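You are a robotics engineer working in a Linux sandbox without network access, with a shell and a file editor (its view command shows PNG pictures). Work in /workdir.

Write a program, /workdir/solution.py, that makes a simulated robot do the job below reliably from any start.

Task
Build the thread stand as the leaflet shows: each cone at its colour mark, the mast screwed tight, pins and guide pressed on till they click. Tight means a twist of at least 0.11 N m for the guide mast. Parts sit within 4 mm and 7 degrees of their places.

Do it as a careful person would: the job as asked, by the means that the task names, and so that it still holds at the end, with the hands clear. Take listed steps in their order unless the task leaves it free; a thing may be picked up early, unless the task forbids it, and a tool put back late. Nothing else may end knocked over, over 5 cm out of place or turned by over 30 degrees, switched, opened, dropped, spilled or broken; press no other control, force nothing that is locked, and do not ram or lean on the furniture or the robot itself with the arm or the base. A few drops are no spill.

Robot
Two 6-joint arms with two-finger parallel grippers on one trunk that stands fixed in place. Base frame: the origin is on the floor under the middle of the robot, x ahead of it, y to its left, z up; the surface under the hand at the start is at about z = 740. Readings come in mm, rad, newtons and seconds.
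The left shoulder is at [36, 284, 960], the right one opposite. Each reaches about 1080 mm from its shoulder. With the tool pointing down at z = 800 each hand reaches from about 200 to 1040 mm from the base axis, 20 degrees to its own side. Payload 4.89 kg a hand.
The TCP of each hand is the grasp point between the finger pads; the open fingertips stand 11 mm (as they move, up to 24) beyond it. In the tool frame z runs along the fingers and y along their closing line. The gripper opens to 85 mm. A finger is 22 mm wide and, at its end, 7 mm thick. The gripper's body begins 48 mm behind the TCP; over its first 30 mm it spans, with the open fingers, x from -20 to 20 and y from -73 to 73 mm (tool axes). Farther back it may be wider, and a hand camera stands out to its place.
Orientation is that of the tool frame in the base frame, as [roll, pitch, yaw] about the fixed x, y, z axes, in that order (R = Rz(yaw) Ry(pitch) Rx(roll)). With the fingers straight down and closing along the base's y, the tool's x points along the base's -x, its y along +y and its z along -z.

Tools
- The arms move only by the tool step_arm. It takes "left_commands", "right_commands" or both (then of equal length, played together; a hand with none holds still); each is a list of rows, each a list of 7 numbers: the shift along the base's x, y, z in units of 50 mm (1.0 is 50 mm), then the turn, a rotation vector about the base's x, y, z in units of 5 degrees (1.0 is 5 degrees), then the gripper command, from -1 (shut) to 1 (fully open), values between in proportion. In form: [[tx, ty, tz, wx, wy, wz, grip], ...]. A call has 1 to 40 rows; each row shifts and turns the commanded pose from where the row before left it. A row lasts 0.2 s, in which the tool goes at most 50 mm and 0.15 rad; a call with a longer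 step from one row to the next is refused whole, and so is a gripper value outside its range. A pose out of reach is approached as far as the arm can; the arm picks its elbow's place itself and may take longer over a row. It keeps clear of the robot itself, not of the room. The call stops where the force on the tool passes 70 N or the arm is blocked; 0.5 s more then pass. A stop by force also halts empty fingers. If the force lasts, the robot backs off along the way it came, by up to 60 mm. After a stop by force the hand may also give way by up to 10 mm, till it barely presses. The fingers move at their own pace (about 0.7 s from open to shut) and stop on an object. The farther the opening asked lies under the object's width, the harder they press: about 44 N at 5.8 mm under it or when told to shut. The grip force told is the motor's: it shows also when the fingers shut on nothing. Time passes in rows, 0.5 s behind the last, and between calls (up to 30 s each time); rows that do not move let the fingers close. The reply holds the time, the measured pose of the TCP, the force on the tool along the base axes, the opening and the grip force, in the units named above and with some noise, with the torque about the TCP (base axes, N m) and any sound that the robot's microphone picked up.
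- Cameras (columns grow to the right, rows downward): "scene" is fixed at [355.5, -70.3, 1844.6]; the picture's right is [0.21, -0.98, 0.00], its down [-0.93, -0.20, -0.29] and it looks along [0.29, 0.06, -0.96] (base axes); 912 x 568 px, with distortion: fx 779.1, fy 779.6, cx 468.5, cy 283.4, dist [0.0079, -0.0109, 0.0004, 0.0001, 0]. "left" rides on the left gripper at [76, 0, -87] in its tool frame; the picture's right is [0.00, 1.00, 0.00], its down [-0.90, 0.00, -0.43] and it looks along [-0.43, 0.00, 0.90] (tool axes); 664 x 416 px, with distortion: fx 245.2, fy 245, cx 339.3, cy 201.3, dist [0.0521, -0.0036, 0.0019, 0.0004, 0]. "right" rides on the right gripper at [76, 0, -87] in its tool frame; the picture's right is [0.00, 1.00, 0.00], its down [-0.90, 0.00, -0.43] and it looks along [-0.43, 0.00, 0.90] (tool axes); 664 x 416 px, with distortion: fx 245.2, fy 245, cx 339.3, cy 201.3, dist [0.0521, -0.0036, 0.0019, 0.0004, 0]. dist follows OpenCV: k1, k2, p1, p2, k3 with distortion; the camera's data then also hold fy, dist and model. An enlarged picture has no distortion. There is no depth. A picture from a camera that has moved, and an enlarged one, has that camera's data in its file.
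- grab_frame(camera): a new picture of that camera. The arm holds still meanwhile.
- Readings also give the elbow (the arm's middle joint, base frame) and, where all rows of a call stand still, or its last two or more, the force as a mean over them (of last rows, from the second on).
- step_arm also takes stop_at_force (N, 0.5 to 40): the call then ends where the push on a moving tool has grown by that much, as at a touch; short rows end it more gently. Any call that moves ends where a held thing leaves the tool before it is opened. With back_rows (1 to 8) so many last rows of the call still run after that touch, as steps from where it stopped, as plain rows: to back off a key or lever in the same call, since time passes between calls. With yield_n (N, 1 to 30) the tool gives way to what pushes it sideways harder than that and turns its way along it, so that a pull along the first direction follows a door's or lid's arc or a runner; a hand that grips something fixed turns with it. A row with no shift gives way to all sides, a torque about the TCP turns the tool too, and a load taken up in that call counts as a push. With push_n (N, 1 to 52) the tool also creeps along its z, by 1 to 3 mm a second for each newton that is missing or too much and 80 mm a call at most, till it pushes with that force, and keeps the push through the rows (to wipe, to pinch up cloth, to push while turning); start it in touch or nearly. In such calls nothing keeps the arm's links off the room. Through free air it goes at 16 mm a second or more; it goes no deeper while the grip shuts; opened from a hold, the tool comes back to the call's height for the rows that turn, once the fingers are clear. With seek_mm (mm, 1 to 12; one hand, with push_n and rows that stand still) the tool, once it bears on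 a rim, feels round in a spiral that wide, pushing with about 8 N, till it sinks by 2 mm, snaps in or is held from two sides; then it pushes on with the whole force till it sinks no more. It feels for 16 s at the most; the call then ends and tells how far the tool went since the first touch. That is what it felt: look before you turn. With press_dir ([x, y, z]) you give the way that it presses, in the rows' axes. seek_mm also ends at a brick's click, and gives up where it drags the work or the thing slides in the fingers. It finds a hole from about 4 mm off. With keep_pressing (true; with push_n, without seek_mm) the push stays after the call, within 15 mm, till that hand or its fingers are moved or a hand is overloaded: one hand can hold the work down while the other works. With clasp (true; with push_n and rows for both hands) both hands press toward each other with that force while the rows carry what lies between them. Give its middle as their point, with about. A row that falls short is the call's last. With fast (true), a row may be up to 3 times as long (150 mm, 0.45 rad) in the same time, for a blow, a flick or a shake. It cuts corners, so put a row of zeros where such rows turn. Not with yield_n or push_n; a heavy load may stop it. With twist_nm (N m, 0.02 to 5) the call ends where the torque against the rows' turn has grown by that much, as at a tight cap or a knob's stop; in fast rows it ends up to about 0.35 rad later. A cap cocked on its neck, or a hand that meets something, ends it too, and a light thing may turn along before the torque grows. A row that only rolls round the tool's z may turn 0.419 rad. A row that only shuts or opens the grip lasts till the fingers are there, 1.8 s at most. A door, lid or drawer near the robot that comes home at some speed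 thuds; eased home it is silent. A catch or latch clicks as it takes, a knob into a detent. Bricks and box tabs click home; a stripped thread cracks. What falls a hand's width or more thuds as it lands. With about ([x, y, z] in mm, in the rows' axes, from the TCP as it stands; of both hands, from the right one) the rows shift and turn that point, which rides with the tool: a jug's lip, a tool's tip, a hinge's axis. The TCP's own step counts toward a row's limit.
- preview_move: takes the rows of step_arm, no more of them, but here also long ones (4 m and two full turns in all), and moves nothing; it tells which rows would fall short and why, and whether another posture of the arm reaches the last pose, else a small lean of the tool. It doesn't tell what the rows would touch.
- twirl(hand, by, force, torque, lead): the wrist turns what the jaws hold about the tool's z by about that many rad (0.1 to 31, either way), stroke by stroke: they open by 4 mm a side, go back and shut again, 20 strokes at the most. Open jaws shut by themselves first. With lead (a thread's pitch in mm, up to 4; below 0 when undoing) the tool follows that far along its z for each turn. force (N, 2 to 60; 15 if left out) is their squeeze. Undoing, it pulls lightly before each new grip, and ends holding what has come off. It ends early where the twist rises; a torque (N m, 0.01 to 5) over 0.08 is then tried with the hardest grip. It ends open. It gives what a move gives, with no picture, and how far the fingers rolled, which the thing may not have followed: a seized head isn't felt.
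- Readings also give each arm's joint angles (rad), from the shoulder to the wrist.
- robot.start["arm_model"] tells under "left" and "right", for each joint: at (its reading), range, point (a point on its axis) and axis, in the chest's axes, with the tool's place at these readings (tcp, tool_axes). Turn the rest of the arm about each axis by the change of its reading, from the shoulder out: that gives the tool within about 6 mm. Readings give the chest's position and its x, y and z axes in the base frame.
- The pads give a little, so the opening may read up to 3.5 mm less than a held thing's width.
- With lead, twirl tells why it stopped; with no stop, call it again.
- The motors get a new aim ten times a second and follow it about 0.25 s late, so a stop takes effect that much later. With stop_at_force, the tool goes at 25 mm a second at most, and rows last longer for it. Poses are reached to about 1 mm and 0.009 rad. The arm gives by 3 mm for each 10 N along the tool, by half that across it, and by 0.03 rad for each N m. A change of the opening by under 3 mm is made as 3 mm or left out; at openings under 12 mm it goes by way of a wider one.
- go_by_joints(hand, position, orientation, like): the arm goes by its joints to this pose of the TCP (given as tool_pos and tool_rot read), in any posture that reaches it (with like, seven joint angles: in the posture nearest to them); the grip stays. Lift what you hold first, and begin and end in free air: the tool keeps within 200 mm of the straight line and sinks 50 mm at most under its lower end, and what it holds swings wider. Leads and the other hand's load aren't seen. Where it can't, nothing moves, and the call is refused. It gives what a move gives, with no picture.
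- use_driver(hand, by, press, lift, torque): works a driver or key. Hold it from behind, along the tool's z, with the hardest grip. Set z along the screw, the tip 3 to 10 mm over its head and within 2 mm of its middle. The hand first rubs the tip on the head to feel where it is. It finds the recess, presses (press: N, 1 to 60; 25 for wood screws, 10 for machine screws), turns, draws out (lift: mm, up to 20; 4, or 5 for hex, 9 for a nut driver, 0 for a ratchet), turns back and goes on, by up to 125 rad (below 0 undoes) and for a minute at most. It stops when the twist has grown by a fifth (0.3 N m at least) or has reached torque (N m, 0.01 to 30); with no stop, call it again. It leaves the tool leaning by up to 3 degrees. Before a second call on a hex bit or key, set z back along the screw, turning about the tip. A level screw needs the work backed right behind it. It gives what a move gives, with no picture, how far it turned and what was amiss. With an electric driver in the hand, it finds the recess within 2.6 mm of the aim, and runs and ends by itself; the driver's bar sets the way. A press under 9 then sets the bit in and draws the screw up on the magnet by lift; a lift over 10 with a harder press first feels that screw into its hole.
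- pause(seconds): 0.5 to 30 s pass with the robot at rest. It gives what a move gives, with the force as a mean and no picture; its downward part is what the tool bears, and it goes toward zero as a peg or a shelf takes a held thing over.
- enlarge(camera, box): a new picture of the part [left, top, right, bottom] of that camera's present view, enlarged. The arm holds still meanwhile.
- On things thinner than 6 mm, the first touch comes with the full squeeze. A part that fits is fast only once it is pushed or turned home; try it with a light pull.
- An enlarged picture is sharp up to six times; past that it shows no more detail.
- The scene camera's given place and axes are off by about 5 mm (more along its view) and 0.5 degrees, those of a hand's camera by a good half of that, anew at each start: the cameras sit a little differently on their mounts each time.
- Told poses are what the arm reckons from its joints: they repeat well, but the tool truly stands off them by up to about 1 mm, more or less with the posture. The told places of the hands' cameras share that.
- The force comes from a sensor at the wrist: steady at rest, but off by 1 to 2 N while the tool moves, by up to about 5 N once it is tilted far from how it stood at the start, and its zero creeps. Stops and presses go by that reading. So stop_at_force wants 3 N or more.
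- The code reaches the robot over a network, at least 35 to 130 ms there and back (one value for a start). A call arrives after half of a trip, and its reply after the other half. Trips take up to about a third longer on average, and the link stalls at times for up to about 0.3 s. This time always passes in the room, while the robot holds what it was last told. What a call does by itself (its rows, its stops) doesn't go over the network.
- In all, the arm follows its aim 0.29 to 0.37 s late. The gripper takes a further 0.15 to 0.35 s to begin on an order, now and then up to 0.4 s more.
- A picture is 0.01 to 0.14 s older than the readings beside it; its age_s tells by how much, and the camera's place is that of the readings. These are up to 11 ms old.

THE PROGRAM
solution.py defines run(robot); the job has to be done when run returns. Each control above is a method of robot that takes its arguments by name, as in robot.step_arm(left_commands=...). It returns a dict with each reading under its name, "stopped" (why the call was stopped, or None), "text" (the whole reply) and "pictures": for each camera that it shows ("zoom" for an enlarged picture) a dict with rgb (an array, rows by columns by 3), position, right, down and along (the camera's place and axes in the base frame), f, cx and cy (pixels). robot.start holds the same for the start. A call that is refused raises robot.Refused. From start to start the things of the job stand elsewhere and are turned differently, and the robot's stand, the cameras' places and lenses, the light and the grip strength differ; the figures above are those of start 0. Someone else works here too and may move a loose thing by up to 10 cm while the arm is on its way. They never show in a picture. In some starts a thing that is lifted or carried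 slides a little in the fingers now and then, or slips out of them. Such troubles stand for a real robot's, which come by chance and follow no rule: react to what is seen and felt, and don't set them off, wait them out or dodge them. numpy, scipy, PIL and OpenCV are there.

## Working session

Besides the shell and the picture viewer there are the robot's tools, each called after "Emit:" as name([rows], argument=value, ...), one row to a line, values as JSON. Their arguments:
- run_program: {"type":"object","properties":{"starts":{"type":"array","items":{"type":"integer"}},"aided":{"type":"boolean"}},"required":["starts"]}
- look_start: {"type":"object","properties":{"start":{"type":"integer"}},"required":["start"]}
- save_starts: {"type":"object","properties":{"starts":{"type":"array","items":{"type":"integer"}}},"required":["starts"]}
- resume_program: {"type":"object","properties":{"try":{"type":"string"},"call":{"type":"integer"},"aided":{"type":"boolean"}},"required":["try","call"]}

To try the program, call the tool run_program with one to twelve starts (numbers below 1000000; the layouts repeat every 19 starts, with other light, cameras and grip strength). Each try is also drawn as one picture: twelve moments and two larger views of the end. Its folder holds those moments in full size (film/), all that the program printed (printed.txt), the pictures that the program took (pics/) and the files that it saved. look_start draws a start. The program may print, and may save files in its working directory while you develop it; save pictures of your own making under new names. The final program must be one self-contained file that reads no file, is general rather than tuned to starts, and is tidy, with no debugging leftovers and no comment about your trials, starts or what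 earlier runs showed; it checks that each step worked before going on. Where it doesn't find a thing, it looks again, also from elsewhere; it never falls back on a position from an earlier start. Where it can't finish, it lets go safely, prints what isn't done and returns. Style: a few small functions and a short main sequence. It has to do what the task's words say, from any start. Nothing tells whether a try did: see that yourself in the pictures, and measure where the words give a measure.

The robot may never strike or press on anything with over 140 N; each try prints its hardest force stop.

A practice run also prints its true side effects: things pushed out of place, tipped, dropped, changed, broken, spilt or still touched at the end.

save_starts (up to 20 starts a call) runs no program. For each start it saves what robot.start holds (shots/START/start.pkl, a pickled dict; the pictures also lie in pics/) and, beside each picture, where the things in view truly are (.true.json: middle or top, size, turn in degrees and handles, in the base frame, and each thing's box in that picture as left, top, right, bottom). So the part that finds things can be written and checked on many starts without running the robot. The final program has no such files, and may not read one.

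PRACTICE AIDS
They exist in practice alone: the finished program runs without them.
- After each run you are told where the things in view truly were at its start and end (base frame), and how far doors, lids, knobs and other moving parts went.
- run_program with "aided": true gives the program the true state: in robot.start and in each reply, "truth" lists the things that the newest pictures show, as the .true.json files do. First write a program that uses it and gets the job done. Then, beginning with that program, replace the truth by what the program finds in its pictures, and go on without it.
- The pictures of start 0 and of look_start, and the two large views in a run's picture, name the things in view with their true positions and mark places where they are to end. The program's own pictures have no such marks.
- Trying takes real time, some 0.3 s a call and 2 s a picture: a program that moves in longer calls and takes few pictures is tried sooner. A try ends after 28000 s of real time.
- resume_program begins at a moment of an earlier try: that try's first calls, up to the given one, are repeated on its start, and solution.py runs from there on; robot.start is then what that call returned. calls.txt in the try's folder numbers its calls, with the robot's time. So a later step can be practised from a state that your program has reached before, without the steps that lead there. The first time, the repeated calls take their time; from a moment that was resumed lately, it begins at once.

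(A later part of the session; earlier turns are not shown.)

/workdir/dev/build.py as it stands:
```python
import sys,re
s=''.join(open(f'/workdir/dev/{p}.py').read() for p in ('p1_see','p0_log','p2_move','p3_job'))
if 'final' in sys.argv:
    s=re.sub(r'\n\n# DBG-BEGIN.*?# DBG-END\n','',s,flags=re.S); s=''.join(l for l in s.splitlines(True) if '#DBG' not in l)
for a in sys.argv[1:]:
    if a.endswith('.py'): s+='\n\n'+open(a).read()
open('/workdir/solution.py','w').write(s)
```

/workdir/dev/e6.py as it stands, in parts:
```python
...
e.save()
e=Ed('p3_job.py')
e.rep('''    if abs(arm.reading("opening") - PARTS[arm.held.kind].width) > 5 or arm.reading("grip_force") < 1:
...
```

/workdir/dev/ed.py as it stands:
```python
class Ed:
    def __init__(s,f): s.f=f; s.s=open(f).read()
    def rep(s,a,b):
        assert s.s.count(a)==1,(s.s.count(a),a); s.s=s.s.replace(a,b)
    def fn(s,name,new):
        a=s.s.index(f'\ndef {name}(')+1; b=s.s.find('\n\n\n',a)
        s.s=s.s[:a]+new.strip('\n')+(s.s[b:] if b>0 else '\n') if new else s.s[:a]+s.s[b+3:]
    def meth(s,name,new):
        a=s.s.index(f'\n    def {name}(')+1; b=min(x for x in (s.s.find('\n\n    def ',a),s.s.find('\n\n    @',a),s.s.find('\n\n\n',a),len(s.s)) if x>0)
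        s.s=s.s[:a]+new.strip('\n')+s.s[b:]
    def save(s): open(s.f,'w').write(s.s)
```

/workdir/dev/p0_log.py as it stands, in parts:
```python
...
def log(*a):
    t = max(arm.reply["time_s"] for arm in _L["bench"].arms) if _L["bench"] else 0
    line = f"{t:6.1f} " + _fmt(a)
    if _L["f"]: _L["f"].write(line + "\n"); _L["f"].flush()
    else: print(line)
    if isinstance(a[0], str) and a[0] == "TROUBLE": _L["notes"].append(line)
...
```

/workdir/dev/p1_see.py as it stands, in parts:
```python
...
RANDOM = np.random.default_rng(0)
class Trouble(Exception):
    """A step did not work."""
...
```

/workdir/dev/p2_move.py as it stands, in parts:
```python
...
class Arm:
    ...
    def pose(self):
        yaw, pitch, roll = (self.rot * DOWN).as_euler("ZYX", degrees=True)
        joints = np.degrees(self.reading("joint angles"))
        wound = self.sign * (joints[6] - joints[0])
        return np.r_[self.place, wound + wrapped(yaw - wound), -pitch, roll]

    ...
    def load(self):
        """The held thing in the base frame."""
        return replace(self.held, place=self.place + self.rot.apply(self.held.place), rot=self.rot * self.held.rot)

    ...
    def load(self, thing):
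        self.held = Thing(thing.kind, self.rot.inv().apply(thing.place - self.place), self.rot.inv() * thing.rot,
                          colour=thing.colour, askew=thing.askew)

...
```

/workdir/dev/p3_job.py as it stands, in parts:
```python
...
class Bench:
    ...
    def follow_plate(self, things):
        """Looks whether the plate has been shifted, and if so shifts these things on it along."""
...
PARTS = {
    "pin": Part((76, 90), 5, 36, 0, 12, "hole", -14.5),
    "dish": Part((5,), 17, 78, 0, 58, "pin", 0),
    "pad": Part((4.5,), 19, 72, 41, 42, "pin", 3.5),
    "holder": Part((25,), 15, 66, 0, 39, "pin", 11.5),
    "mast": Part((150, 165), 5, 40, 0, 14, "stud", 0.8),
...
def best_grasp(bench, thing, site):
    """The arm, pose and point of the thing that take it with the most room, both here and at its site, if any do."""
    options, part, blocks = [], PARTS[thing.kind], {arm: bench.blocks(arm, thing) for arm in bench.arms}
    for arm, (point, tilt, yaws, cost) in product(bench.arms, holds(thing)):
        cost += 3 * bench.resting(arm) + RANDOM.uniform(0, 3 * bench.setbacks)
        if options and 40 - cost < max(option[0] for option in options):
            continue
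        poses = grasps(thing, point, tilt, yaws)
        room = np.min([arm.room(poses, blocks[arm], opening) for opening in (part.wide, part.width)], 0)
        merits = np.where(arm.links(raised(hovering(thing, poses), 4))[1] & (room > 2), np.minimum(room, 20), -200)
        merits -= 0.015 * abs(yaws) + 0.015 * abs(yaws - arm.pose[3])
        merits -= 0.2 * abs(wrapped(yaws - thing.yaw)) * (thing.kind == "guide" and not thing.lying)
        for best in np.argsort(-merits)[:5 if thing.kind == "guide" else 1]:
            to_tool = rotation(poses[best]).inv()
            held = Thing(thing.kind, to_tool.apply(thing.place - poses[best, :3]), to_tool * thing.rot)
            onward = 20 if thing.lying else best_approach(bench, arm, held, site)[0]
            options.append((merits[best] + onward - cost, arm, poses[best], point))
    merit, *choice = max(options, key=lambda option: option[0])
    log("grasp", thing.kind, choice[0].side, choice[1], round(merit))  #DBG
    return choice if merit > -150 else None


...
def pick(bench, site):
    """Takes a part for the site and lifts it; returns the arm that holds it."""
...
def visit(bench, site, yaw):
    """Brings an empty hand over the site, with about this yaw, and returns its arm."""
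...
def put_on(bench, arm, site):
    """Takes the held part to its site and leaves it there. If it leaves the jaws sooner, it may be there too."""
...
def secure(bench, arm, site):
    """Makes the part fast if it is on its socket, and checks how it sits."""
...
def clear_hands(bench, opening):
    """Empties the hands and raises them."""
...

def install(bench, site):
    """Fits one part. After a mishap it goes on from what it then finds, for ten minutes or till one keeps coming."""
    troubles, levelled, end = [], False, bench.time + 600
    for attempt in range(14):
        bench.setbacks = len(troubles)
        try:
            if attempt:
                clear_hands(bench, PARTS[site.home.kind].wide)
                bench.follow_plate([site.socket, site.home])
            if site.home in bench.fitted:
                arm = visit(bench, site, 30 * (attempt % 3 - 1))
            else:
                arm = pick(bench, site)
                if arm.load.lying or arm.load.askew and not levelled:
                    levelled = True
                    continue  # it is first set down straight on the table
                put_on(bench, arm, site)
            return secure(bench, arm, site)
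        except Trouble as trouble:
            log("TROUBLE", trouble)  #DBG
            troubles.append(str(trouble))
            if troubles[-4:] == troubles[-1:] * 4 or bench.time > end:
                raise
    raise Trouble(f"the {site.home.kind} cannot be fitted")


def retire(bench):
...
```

```bash
cd /workdir; cp /tmp/final_032.py solution.py; for s in 407 255 240 247 252 324; do echo == $s; grep "PAD\|TROUBLE\|lost" runs/033_start$s/log.txt | sed 's/[(),]//g' | cut -c1-230; done; grep -i "force" runs/033_start407/log.txt | head
```

```text
== 407
  76.0 PAD 0 [642.9 419.5 764.7 -14.7  0.1  0.4] [0.2 -0.7 -20.6] 0 133.0 | shut 47.7 9.2 'LEFT' [0.3  0.4 -20.5] 0 135.0 | up 40.3 5.4 '' [0.7  0.3 -20.7] 0 137.0
  87.3 PAD 1 [642.7 420.7 764.0 -14.8 -0.3 -0.0] [0.4 -0.9 -19.9] 0 137.0 | shut 41.9 3.6 '' [0.3  0.1 -20.6] 0 142.0 | up 41.9 2.2 '' [0.6  0.0 -21.2] 0 142.0
  98.8 PAD 2 [643.9 421.2 763.0 -15.3  0.1  0.4] [-0.8 -0.4 -18.9] 0 142.0 | shut 41.9 3.1 '' [-1.8  0.5 -19.4] 0 142.0 | up 41.9 3.0 '' [-1.8  0.6 -18.8] 0 142.0
 110.0 PAD 3 [642.2 422.3 765.1 -14.8  0.2 -0.3] [-0.1 -0.5 -21.0] 0 142.0 | shut 41.9 3.3 '' [-0.1 -0.4 -21.5] 0 143.0 | up 41.9 2.9 '' [0.3 -0.5 -22.0] 0 143.0
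 121.0 PAD 4 [641.8 423.3 764.3 -7.1 -0.1  0.2] [0.3 -1.5 -20.2] 0 143.0 | shut 41.9 4.1 '' [0.2 -0.4 -20.9] 0 146.0 | up 41.9 3.8 '' [0.4 -0.4 -20.4] 0 146.0
 132.7 PAD 5 [642.2 424.0 764.4  0.8 -0.1  0.2] [-0.1 -1.2 -20.3] 0 147.0 | shut 42.4 3.3 '' [-0.1 -0.2 -20.8] 0 150.0 | up 42.4 3.7 '' [0.0 -0.5 -21.1] 0 150.0
 145.0 PAD 6 [642.1 424.9 763.7  8.6  0.0 -0.2] [0.0 -1.1 -19.6] 0 151.0 | shut 41.9 5.9 '' [0.1  0.0 -19.6] 0 152.0 | up 41.6 0.0 'LEFT' [0.7  0.2 -50.1] 0 155.0
 156.4 PAD 7 [641.7 425.4 764.4 16.9 -0.0 -0.1] [-0.6 -0.6 -20.3] 0 155.0 | shut 42.4 5.1 '' [-0.4 -0.4 -20.8] 0 155.0 | up 42.4 5.6 '' [-0.3 -0.5 -20.6] 0 155.0
 168.6 PAD 8 [640.2 427.2 763.8 25.2 -0.1 -0.1] [0.9 -2.4 -19.7] 0 155.0 | shut 41.3 12.5 '' [0.0 -0.2 -19.9] 0 153.0 | up 41.3 0.1 'LEFT' [0.1  0.2 -42.5] 0 153.0
 182.1 PAD 9 [639.2 428.5 764.5 -22.9  0.0 -0.1] [0.9 -1.7 -20.4] 0 153.0 | shut 40.8 6.6 '' [0.9 -0.7 -20.8] 0 151.0 | up 40.8 6.5 '' [0.7 -1.0 -21.1] 0 151.0
 194.4 PAD 10 [640.6 428.7 763.9 -30.9 -0.0 -0.1] [-0.5 -1.9 -19.8] 0 151.0 | shut 41.9 5.7 '' [0.5 -0.8 -20.4] 0 152.0 | up 41.9 5.4 '' [0.6 -0.8 -20.9] 0 152.0
 206.1 PAD 11 [640.8 428.4 764.2 -15.2 -0.0 -0.1] [0.3 -0.6 -20.1] 0 152.0 | shut 42.4 4.6 '' [0.3 -0.6 -20.5] 0 150.0 | up 42.4 4.5 '' [0.3 -0.6 -20.7] 0 150.0
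 217.6 PAD 12 [641.3 429.4 766.4 -14.7 -0.0 -0.1] [-0.2 -1.6 -22.3] 0 150.0 | shut 42.4 3.8 '' [-0.2 -0.6 -22.8] 0 147.0 | up 42.4 3.8 '' [0.1 -0.7 -22.1] 0 147.0
 229.3 PAD 13 [640.9 430.2 762.5 -15.2  0.3  0.2] [0.2 -1.4 -18.4] 0 146.0 | shut 41.9 2.9 'LEFT' [0.3 -0.4 -18.5] 0 142.0 | up 41.6 3.2 '' [0.4 -0.4 -18.6] 0 142.0
== 255
  74.3 PAD 0 [639.4 417.3 763.8 -15.0  0.2 -0.3] [0.9 -1.0 -19.1] 0 133.0 | shut 42.9 3.5 '' [0.2 -0.6 -19.4] 0 135.0 | up 42.9 3.9 '' [0.1 -0.8 -19.9] 0 135.0
  87.0 PAD 1 [638.9 418.6 763.7 -15.0 -0.1  0.1] [0.4 -1.3 -19.0] 0 135.0 | shut 41.9 3.7 '' [1.4  0.0 -19.6] 0 139.0 | up 41.9 3.7 '' [1.6 -0.1 -19.1] 0 139.0
  98.8 PAD 2 [639.0 418.9 763.2 -15.0 -0.1  0.0] [1.3 -0.6 -18.5] 0 140.0 | shut 41.9 2.8 '' [1.3 -0.6 -18.9] 0 143.0 | up 41.9 3.3 '' [1.4 -0.6 -18.5] 0 143.0
 110.7 PAD 3 [640.3 419.1 764.8 -15.0 -0.1  0.0] [0.0 -0.8 -20.1] 0 143.0 | shut 41.9 3.0 '' [0.2  0.1 -20.5] 0 143.0 | up 41.6 2.9 '' [0.1  0.0 -20.1] 0 143.0
 122.8 PAD 4 [639.7 420.0 764.3 -6.7 -0.2  0.0] [0.6 -0.7 -19.6] 0 143.0 | shut 41.9 4.2 '' [0.6  0.3 -20.0] 0 145.0 | up 41.9 4.1 '' [0.6 -0.5 -19.3] 0 145.0
 134.7 PAD 5 [640.1 420.3 763.6  0.9 -0.1 -0.3] [0.2 -1.0 -18.9] 0 146.0 | shut 42.4 4.1 '' [0.0  0.3 -19.6] 0 147.0 | up 42.4 4.8 '' [0.6  0.3 -19.3] 0 147.0
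 146.7 PAD 6 [640.5 421.0 764.3  9.1 -0.2  0.1] [-0.2 -0.7 -19.6] 0 147.0 | shut 43.2 4.4 '' [-0.2  0.3 -20.6] 0 148.0 | up 43.2 4.3 '' [0.4  0.5 -20.3] 0 148.0
 158.9 PAD 7 [640.6 422.1 764.0 16.8 -0.3 -0.1] [-0.3 -0.8 -19.3] 0 148.0 | shut 42.9 5.1 '' [-0.3  0.2 -19.8] 0 147.0 | up 42.4 4.9 '' [-0.8 -0.2 -19.8] 0 147.0
 171.0 PAD 8 [639.1 422.7 764.1 24.8  0.1 -0.2] [0.2 -0.4 -19.4] 0 147.0 | shut 42.9 3.6 '' [0.3  0.6 -19.7] 0 145.0 | up 42.9 3.9 '' [0.5  0.6 -19.6] 0 145.0
 184.7 PAD 9 [638.6 423.3 763.7 -22.8  0.0  0.0] [0.7  0.0 -19.0] 0 144.0 | shut 42.9 3.5 '' [0.9 -0.1 -19.9] 0 142.0 | up 37.1 18.4 '' [0.2  0.1 -21.3] 0 141.0
 196.5 PAD 10 [638.4 423.7 764.4 -31.0  0.1  0.0] [-0.1 -1.4 -19.7] 0 135.0 | shut 42.9 3.9 '' [0.9 -0.3 -20.0] 0 133.0 | up 42.9 3.3 '' [0.2 -0.1 -20.4] 1 133.0
 209.4 PAD 11 [637.8 424.1 764.2 -15.2  0.1 -0.0] [0.5 -0.8 -19.5] 0 132.0 | shut 40.3 0.5 '' [1.7 -0.5 -20.6] 0 135.0 | up 41.9 4.0 '' [1.5 -0.7 -19.9] 0 135.0
 221.3 PAD 12 [638.1 423.9 766.2 -14.7 -0.2  0.4] [0.2 -0.6 -21.5] 0 136.0 | shut 42.4 4.3 '' [1.2 -0.6 -21.9] 0 138.0 | up 42.4 4.0 '' [0.5 -0.6 -22.0] 0 138.0
 233.0 PAD 13 [638.0 424.7 763.5 -15.2  0.1 -0.0] [0.3 -1.4 -18.8] 0 138.0 | shut 42.4 3.7 '' [1.3 -0.5 -19.3] 0 141.0 | up 41.9 3.2 '' [1.5 -0.3 -19.7] 0 141.0
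== 240
  74.4 PAD 0 [778.1 338.8 764.4 -14.9  0.2 -0.1] [-1.0 -0.9 -19.7] 0 92.0 | shut 39.5 5.3 '' [-1.0  0.1 -20.2] 0 97.0 | up 39.5 5.0 '' [-0.8  0.4 -20.3] 0 97.0
  86.1 PAD 1 [778.4 339.7 764.1 -14.9 -0.1 -0.4] [-1.3 -0.8 -19.4] 0 98.0 | shut 40.3 4.0 '' [-1.3  0.2 -19.9] 0 98.0 | up 40.0 4.1 '' [-0.8  0.2 -20.2] 0 98.0
  97.8 PAD 2 [778.6 340.3 762.4 -15.5 -0.1 -0.4] [-1.5 -0.4 -17.7] 0 98.0 | shut 42.0 2.7 '' [-0.7 -0.3 -18.1] 0 97.0 | up 42.0 3.5 '' [-0.6 -0.1 -18.5] 0 97.0
 109.5 PAD 3 [778.4 340.2 764.6 -14.9 -0.1  0.3] [-1.3 -0.3 -19.9] 0 97.0 | shut 41.7 3.5 '' [-0.3 -0.2 -20.3] 0 98.0 | up 41.7 2.4 '' [-1.0 -0.3 -20.5] 0 98.0
 121.4 PAD 4 [779.0 341.2 764.0 -6.9  0.2 -0.2] [-1.9 -0.3 -19.3] 0 98.0 | shut 40.9 4.9 '' [-0.9 -0.4 -19.6] 0 102.0 | up 40.9 4.8 '' [-1.2 -0.3 -19.0] 0 102.0
 134.2 PAD 5 [779.0 342.2 764.1  1.0 -0.4  0.1] [-0.9 -1.3 -19.4] 0 103.0 | shut 46.8 8.4 'LEFT' [-0.6 -0.2 -19.0] 0 107.0 | up 42.0 3.7 '' [-1.0 -0.1 -19.4] 0 108.0
 146.3 PAD 6 [777.9 342.2 764.0  8.7  0.0  0.2] [-0.8 -0.3 -19.3] 0 109.0 | shut 42.3 4.7 '' [-0.8 -0.4 -19.8] 0 110.0 | up 42.3 4.4 '' [-0.6 -0.6 -19.0] 0 110.0
 158.6 PAD 7 [779.1 343.1 764.1 17.1  0.1 -0.1] [-1.0 -1.2 -19.4] 0 110.0 | shut 40.9 7.5 '' [-1.0 -1.2 -20.0] 0 111.0 | up 40.9 7.6 '' [-1.1 -1.1 -19.7] 0 111.0
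 170.9 PAD 8 [778.8 342.6 764.1 25.0  0.1  0.2] [-0.7 -0.7 -19.4] 0 111.0 | shut 40.9 6.9 '' [-0.9 -0.9 -19.8] 0 110.0 | up 40.9 7.0 '' [-1.6 -0.9 -19.7] 0 110.0
 185.0 PAD 9 [778.6 342.6 763.8 -22.7 -0.2 -0.2] [-0.5 -0.7 -19.1] 0 110.0 | shut 42.8 4.9 'LEFT' [-0.3  0.3 -19.6] 0 109.0 | up 42.8 4.4 '' [-0.3  0.3 -19.9] 0 109.0
 197.3 PAD 10 [779.0 343.6 764.0 -31.0 -0.2 -0.2] [-0.9 -0.7 -19.3] 0 109.0 | shut 47.3 16.6 'LEFT' [-0.8  0.2 -19.0] 0 111.0 | up 41.7 0.0 'LEFT' [-0.7  0.4 -49.4] 0 114.0
 209.7 PAD 11 [779.8 343.9 763.4 -15.0 -0.2 -0.1] [-1.7  0.0 -18.7] 0 114.0 | shut 42.3 5.8 '' [-1.7 -0.2 -19.6] 0 113.0 | up 42.3 4.8 '' [-1.2  0.1 -19.5] 0 113.0
 222.1 PAD 12 [778.8 345.0 766.3 -15.0  0.2  0.3] [-0.7 -1.1 -21.6] 0 113.0 | shut 42.3 4.9 '' [-0.7 -0.1 -21.8] 0 112.0 | up 42.3 5.0 '' [-1.1  0.0 -20.9] 0 112.0
 234.0 PAD 13 [779.1 345.9 763.0 -15.0 -0.2 -0.1] [-1.0 -1.0 -18.3] 0 111.0 | shut 40.0 7.9 '' [-1.0  0.1 -18.8] 0 109.0 | up 40.0 7.4 '' [-0.6  0.1 -19.3] 0 109.0
== 247
  75.8 PAD 0 [724.9 306.6 764.2 -15.3 -0.2  0.3] [0.1 -0.9 -20.3] 0 -164.0 | shut 42.8 4.8 'LEFT' [0.2  0.1 -20.2] 0 -168.0 | up 41.2 0.0 'LEFT' [0.1  0.1 -49.9] 0 -177.0
  88.5 PAD 1 [724.4 307.6 764.2 -14.8 -0.2  0.2] [0.6 -1.9 -20.3] 0 -177.0 | shut 50.8 0.0 'LEFT' [1.7 -0.4 -20.3] 0 -173.0 | up 42.1 2.8 '' [1.7 -0.1 -20.6] 0 -172.0
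  99.8 PAD 2 [725.2 307.8 763.2 -14.8 -0.3  0.2] [0.8 -1.1 -19.3] 0 -172.0 | shut 42.1 2.4 '' [0.9 -0.1 -19.4] 0 -172.0 | up 42.1 2.9 '' [0.9  0.0 -21.0] 2 -172.0
 111.1 PAD 3 [725.6 307.8 764.8 -15.3 -0.1 -0.3] [0.4 -0.1 -20.9] 0 -172.0 | shut 42.1 3.2 '' [0.4 -0.2 -21.3] 0 -173.0 | up 42.1 2.6 '' [0.4 -0.3 -21.1] 0 -173.0
 122.8 PAD 4 [726.4 308.6 763.8 -6.8 -0.1  0.3] [-0.4 -0.9 -19.9] 0 -173.0 | shut 42.3 4.2 '' [0.4  0.1 -20.9] 0 -170.0 | up 42.1 3.9 '' [-0.2 -0.2 -20.8] 0 -170.0
 134.3 PAD 5 [725.9 309.4 763.6  0.8 -0.1 -0.2] [0.1 -0.7 -19.7] 0 -170.0 | shut 42.3 4.4 '' [0.1 -0.7 -19.9] 0 -168.0 | up 42.3 4.6 '' [0.3 -0.6 -19.5] 0 -168.0
 146.1 PAD 6 [725.7 310.1 764.1  9.0 -0.1  0.2] [0.3 -1.4 -20.2] 0 -167.0 | shut 43.2 4.9 '' [0.4 -0.2 -21.0] 0 -167.0 | up 42.8 4.7 '' [0.7 -0.3 -21.1] 0 -167.0
 158.2 PAD 7 [725.0 311.3 763.9 17.0 -0.2  0.2] [1.0 -1.6 -20.0] 0 -167.0 | shut 42.8 5.3 '' [0.0  0.7 -20.7] 0 -167.0 | up 42.3 5.0 '' [0.6 -0.5 -21.1] 0 -167.0
 169.8 PAD 8 [726.2 312.2 764.3 25.0 -0.5 -0.1] [-1.2 -0.5 -20.4] 0 -167.0 | shut 42.8 3.2 '' [-1.1 -0.5 -20.7] 0 -170.0 | up 42.8 4.4 '' [-1.4 -0.7 -20.5] 0 -170.0
 182.9 PAD 9 [724.7 312.5 764.3 -22.8  0.3 -0.2] [0.3 -0.8 -20.4] 0 -170.0 | shut 42.1 4.8 '' [0.2 -0.6 -21.0] 1 -172.0 | up 42.1 4.5 '' [0.3 -0.8 -21.1] 1 -172.0
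 194.8 PAD 10 [724.5 313.6 763.9 -31.0 -0.4  0.1] [-0.5 -0.9 -20.0] 0 -173.0 | shut 42.3 5.4 '' [0.4  0.2 -20.6] 0 -174.0 | up 42.3 4.6 '' [0.8  0.1 -19.9] 0 -174.0
 206.4 PAD 11 [724.4 313.9 764.7 -15.2 -0.0  0.3] [0.6 -0.2 -20.8] 0 -175.0 | shut 42.1 3.6 '' [0.5 -0.2 -21.2] 0 -173.0 | up 42.1 2.2 '' [1.0 -0.3 -21.4] 0 -173.0
 217.9 PAD 12 [724.7 314.1 765.8 -15.2  0.1 -0.2] [0.3 -0.4 -21.9] 0 -173.0 | shut 42.1 3.0 '' [0.3 -0.4 -22.3] 0 -173.0 | up 42.1 2.8 '' [0.5 -0.3 -22.4] 0 -173.0
 229.5 PAD 13 [724.3 315.0 762.7 -14.7  0.1 -0.2] [0.7 -1.3 -18.8] 0 -173.0 | shut 41.6 3.6 '' [0.7 -0.3 -19.0] 0 -172.0 | up 42.1 2.6 '' [0.6 -0.4 -18.8] 0 -172.0
== 252
  78.8 PAD 0 [540.5 545.9 764.4 -15.2  0.2 -0.0] [0.3 -1.1 -19.7] 0 -20.0 | shut 48.8 8.9 'LEFT' [0.4 -1.1 -19.3] 0 -21.0 | up 41.4 6.3 '' [0.6 -1.0 -19.6] 0 -21.0
  91.3 PAD 1 [540.8 546.3 764.5 -15.1  0.0  0.3] [0.0 -1.5 -19.8] 0 -21.0 | shut 40.7 6.6 '' [0.0 -0.5 -20.0] 0 -23.0 | up 40.7 6.5 '' [0.0 -0.4 -19.6] 0 -23.0
 104.1 PAD 2 [540.4 547.0 763.3 -15.1 -0.1 -0.4] [0.4 -1.2 -18.6] 0 -23.0 | shut 40.3 7.7 '' [0.4 -1.2 -18.9] 0 -25.0 | up 40.3 7.2 '' [0.8 -1.1 -18.9] 0 -25.0
 116.7 PAD 3 [541.2 547.2 765.1 -14.6  0.3 -0.1] [-0.4 -1.4 -20.4] 0 -26.0 | shut 40.0 6.4 '' [-0.4 -0.4 -20.5] 0 -29.0 | up 40.0 7.1 '' [-0.1 -0.1 -20.6] 0 -29.0
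 129.4 PAD 4 [540.9 547.6 764.4 -7.2 -0.5  0.1] [-0.1 -0.8 -19.7] 0 -30.0 | shut 41.4 3.0 '' [0.0 -0.8 -19.9] 0 -30.0 | up 40.7 0.1 'LEFT' [0.7 -0.5 -49.4] 0 -30.0
 143.1 PAD 5 [541.2 547.7 764.7  1.1 -0.3  0.1] [-0.4 -0.9 -20.0] 0 -30.0 | shut 42.2 3.5 '' [-0.4 -0.9 -20.3] 0 -27.0 | up 42.2 4.2 '' [0.4 -0.8 -20.3] 0 -27.0
 156.1 PAD 6 [541.5 548.8 764.7  8.8  0.1 -0.1] [-0.7 -2.0 -20.0] 0 -26.0 | shut 42.5 4.8 '' [-0.6 -1.0 -20.3] 0 -24.0 | up 42.5 4.8 '' [-0.2 -0.6 -20.4] 0 -24.0
 169.7 PAD 7 [541.1 549.2 764.5 17.0  0.1 -0.1] [-0.3 -1.4 -19.8] 0 -23.0 | shut 36.6 20.8 '' [-1.1 -1.1 -19.9] 0 -22.0 | up 40.7 5.9 '' [-1.9 -1.1 -20.7] 1 -12.0
 183.0 PAD 8 [539.4 550.0 764.1 25.0  0.0 -0.2] [-0.6 -2.2 -19.4] 0 -12.0 | shut 48.5 1.4 'LEFT' [-0.8 -1.2 -18.8] 0 -8.0 | up 42.5 3.5 '' [-0.4 -1.0 -19.0] 0 -8.0
 196.9 PAD 9 [538.6 549.4 764.2 -22.8  0.0  0.2] [-0.8 -0.6 -19.5] 0 -7.0 | shut 42.5 6.8 'LEFT' [-0.7 -0.6 -19.8] 0 -2.0 | up 41.1 0.0 'LEFT' [-0.6 -0.5 -42.3] 0 -1.0
 210.3 PAD 10 [537.8 549.9 764.1 -31.1  0.0  0.1] [0.0 -1.1 -19.4] 0 -1.0 | shut 42.5 11.3 'LEFT' [0.1 -0.9 -19.9] 0 -5.0 | up 50.7 0.2 'LEFT' [0.2 -0.8 -29.9] 0 -5.0
 223.8 PAD 11 [537.2 549.2 764.2 -14.9 -0.0 -0.0] [0.6 -1.4 -19.5] 0 -5.0 | shut 42.5 4.0 '' [0.7 -1.4 -19.9] 0 -4.0 | up 42.5 4.6 '' [0.9 -1.3 -20.3] 0 -4.0
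 236.5 PAD 12 [537.6 549.5 766.5 -14.9 -0.1 -0.0] [0.2 -1.7 -21.8] 0 -3.0 | shut 42.2 8.0 'LEFT' [0.3 -1.5 -22.0] 0 0.0 | up 41.4 5.1 '' [0.1 -1.3 -22.1] 0 0.0
 249.7 PAD 13 [537.7 549.2 763.1 -14.9 -0.1 -0.1] [0.1 -1.4 -18.4] 0 1.0 | shut 40.3 5.9 '' [0.1 -1.3 -18.7] 0 3.0 | up 40.3 5.7 '' [0.2 -1.1 -18.3] 0 3.0
== 324
  78.9 PAD 0 [617.0 379.9 764.2 -15.3  0.0  0.2] [-0.6 -2.2 -19.2] 0 -9.0 | shut 42.4 5.5 '' [-0.4 -0.9 -19.8] 0 -7.0 | up 42.0 5.5 '' [-0.1 -1.0 -19.5] 0 -7.0
  90.8 PAD 1 [617.1 381.4 764.3 -14.7 -0.0  0.2] [-0.7 -1.7 -19.3] 0 -7.0 | shut 42.8 4.5 '' [0.3 -0.7 -19.8] 0 -5.0 | up 42.4 5.0 '' [0.3 -0.6 -20.0] 0 -5.0
 102.7 PAD 2 [617.3 382.9 763.1 -15.2  0.1  0.3] [-0.9 -2.2 -18.1] 0 -4.0 | shut 42.8 4.2 '' [0.1 -0.2 -18.6] 0 0.0 | up 42.8 3.2 '' [0.3 -0.3 -18.1] 0 0.0
 115.5 PAD 3 [617.4 384.9 764.6 -14.9  0.1 -0.3] [0.0 -2.2 -19.6] 0 0.0 | shut 41.6 3.7 '' [0.1 -1.0 -20.4] 0 5.0 | up 41.6 4.4 '' [0.4 -0.8 -20.2] 0 5.0
 128.8 PAD 4 [618.5 386.0 764.2 -6.8 -0.3  0.1] [-0.1 -2.3 -19.2] 0 5.0 | shut 42.4 3.9 '' [0.2 -1.1 -19.5] 0 9.0 | up 42.0 3.4 '' [0.4 -0.9 -19.2] 0 9.0
 141.3 PAD 5 [618.2 387.6 763.5  0.8  0.4 -0.0] [0.2 -2.9 -18.5] 0 10.0 | shut 42.8 4.6 '' [-0.4 -1.1 -19.1] 0 12.0 | up 42.4 4.0 '' [-0.7 -0.9 -18.7] 0 12.0
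 153.8 PAD 6 [619.3 388.5 764.4  9.1  0.1 -0.2] [-0.9 -1.8 -19.4] 0 13.0 | shut 43.2 5.0 '' [-0.8 -0.8 -19.8] 0 14.0 | up 43.2 4.6 '' [-1.1 -0.6 -19.2] 0 14.0
 165.9 PAD 7 [618.2 389.6 764.1 16.9 -0.0  0.2] [-0.8 -1.9 -19.1] 0 14.0 | shut 42.8 5.6 '' [-0.8 -0.8 -19.4] 0 13.0 | up 42.8 5.2 '' [-0.3 -0.6 -19.1] 0 13.0
 178.9 PAD 8 [617.1 389.7 763.9 25.1 -0.0  0.2] [0.3 -1.0 -18.9] 0 13.0 | shut 46.8 16.3 'LEFT' [0.4 -1.0 -19.4] 0 11.0 | up 42.4 3.8 '' [-0.2 -1.0 -19.6] 0 11.0
 192.2 PAD 9 [616.2 390.5 764.2 -22.7 -0.1  0.1] [0.2 -1.8 -19.2] 0 11.0 | shut 42.8 4.2 '' [0.2 -0.8 -19.7] 0 9.0 | up 42.8 3.6 '' [0.3 -0.7 -20.1] 0 9.0
 205.6 PAD 10 [617.1 391.7 763.5 -30.9 -0.1  0.1] [-0.7 -2.0 -18.5] 0 8.0 | shut 42.0 5.5 '' [0.4 -1.2 -19.3] 0 7.0 | up 42.0 5.1 '' [0.7 -1.0 -18.9] 0 7.0
 218.0 PAD 11 [617.6 392.2 764.3 -14.8  0.1 -0.1] [-0.2 -1.5 -19.3] 0 6.0 | shut 42.0 2.9 '' [-0.2 -0.5 -19.8] 0 8.0 | up 41.6 2.8 '' [0.0 -0.7 -19.4] 0 8.0
 230.1 PAD 12 [617.4 393.4 766.5 -14.8  0.1 -0.1] [0.0 -1.7 -21.5] 0 8.0 | shut 42.0 2.8 '' [1.0 -0.6 -21.9] 0 7.0 | up 41.6 2.9 '' [0.9 -0.7 -22.3] 0 7.0
 242.8 PAD 13 [618.1 394.9 763.0 -14.8  0.1 -0.1] [0.3 -2.2 -18.0] 0 7.0 | shut 41.6 2.5 '' [-0.7 -0.2 -18.5] 0 8.0 | up 41.6 3.0 '' [-0.6 -0.3 -18.5] 0 8.0
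 146.5   reply left None stopped in row 3 (left hand): the force on the tool passed its limit at 70 N (the readings are from after the stop); the commanded pose is now the measured one [641.3 424.5 769.8  8.6  0.0 -0.1] [-0.9 -0.2 2.7] 41.6 0.6
```

```bash
cd /workdir/dev && python3 - <<'EOF'
from ed import Ed
e = Ed('p3_job.py')
e.rep("""        merits -= 0.015 * abs(yaws) + 0.015 * abs(yaws - arm.pose[3])
""", """        merits -= 0.015 * abs(yaws) + 0.015 * abs(yaws - arm.pose[3])
        merits += RANDOM.uniform(0, 2, len(yaws)) * (bench.setbacks > 0 and not thing.lying)
""")
e.fn('install', '''
def install(bench, site):
    """Fits one part. After a mishap it goes on from what it then finds, with another grasp, for up to ten minutes."""
    bench.setbacks, levelled, end = 0, False, bench.time + 600
    for attempt in range(14):
        try:
            if attempt:
                clear_hands(bench, PARTS[site.home.kind].wide)
                bench.follow_plate([site.socket, site.home])
            if site.home in bench.fitted:
                arm = visit(bench, site, 30 * (attempt % 3 - 1))
            else:
                arm = pick(bench, site)
                if arm.load.lying or arm.load.askew and not levelled:
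                    levelled = True
                    continue  # it is first set down straight on the table
                put_on(bench, arm, site)
            return secure(bench, arm, site)
        except Trouble as trouble:
            log("TROUBLE", trouble)  #DBG
            if bench.time > end:
                raise
            bench.setbacks += 1
            print(f"Trying again, since {trouble}.")
    raise Trouble(f"the {site.home.kind} cannot be fitted")
''')
e.save()
EOF
grep -n "setbacks\|RANDOM" p1_see.py p3_job.py; diff /tmp/p3_032.py p3_job.py; python3 build.py && timeout 500 python3 mock.py 0 3 2>&1 | tail -8
```

```text
p1_see.py:18:RANDOM = np.random.default_rng(0)
p1_see.py:467:                changes = np.r_[[best], RANDOM.multivariate_normal(best, cover, count).clip(-3, 3) * (spread > 0)]
p3_job.py:24:        self.mapped, self.last_seen, self.setbacks = False, np.array([700, 0]), 0
p3_job.py:104:            for height, back in [(0, 0), *product(range(880, 1121, 20 if self.setbacks else 40), (0, 70, 140))]:
p3_job.py:371:        cost += 3 * bench.resting(arm) + RANDOM.uniform(0, 3 * bench.setbacks)
p3_job.py:378:        merits += RANDOM.uniform(0, 2, len(yaws)) * (bench.setbacks > 0 and not thing.lying)
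p3_job.py:789:        merits += RANDOM.uniform(0, 30 * bench.setbacks, len(merits)) + 50 * (side == arm.sign)
p3_job.py:822:    bench.setbacks, levelled, end = 0, False, bench.time + 600
p3_job.py:841:            bench.setbacks += 1
377a378
>         merits += RANDOM.uniform(0, 2, len(yaws)) * (bench.setbacks > 0 and not thing.lying)
820,821c821,822
<     """Fits one part. After a mishap it goes on from what it then finds, for ten minutes or till one keeps coming."""
<     troubles, levelled, end = [], False, bench.time + 600
---
>     """Fits one part. After a mishap it goes on from what it then finds, with another grasp, for up to ten minutes."""
>     bench.setbacks, levelled, end = 0, False, bench.time + 600
823d823
<         bench.setbacks = len(troubles)
839,840c839
<             troubles.append(str(trouble))
<             if troubles[-4:] == troubles[-1:] * 4 or bench.time > end:
---
>             if bench.time > end:
841a841,842
>             bench.setbacks += 1
>             print(f"Trying again, since {trouble}.")

0 sim 434 calls 213 cpu 6 ['4', '4'] pinL0:39 pinL0:38 pinL16:33 disL0:40 disL0:39 disL0:39 padL0:40 padL0:40 padL0:40 holR0:37 holR0:40 holR0:40 masR8:38 conR0:39 conR0:39 conR0:38 guiR0:40
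    ['mast right [0.00 0.00 0.00] [0.00 0.00 0.00] 1.0']

3 sim 442 calls 214 cpu 5 ['4', '4'] pinL0:39 pinL0:38 pinL16:33 disL0:38 disL0:39 disL0:39 padL0:40 padL0:40 padL0:40 holL8:36 holR8:33 holR16:34 masL0:37 conR0:36 conR0:39 conR0:38 guiR0:36
    ['mast left [0.00 0.00 0.00] [0.00 0.00 0.00] 1.0']
```

```bash
cd /workdir/dev && python3 build.py final && cd .. && python3 -c "import ast;ast.parse(open('solution.py').read())" && grep -n "DBG\|log(\|open(" solution.py; diff /tmp/final_032.py solution.py; awk 'length>122' solution.py | wc -l; cp solution.py /tmp/final_034.py; cp dev/p3_job.py /tmp/p3_034.py
```

```text
303:        return np.log(cv2.GaussianBlur(np.float32(self.picture["rgb"]), (0, 0), 0.8) + 8)
313:        glare = (light > np.log(255)) & (green > 0.04)
1090a1091
>         merits += RANDOM.uniform(0, 2, len(yaws)) * (bench.setbacks > 0 and not thing.lying)
1512,1513c1513,1514
<     """Fits one part. After a mishap it goes on from what it then finds, for ten minutes or till one keeps coming."""
<     troubles, levelled, end = [], False, bench.time + 600
---
>     """Fits one part. After a mishap it goes on from what it then finds, with another grasp, for up to ten minutes."""
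>     bench.setbacks, levelled, end = 0, False, bench.time + 600
1515d1515
<         bench.setbacks = len(troubles)
1530,1531c1530
<             troubles.append(str(trouble))
<             if troubles[-4:] == troubles[-1:] * 4 or bench.time > end:
---
>             if bench.time > end:
1532a1532,1533
>             bench.setbacks += 1
>             print(f"Trying again, since {trouble}.")
4
```

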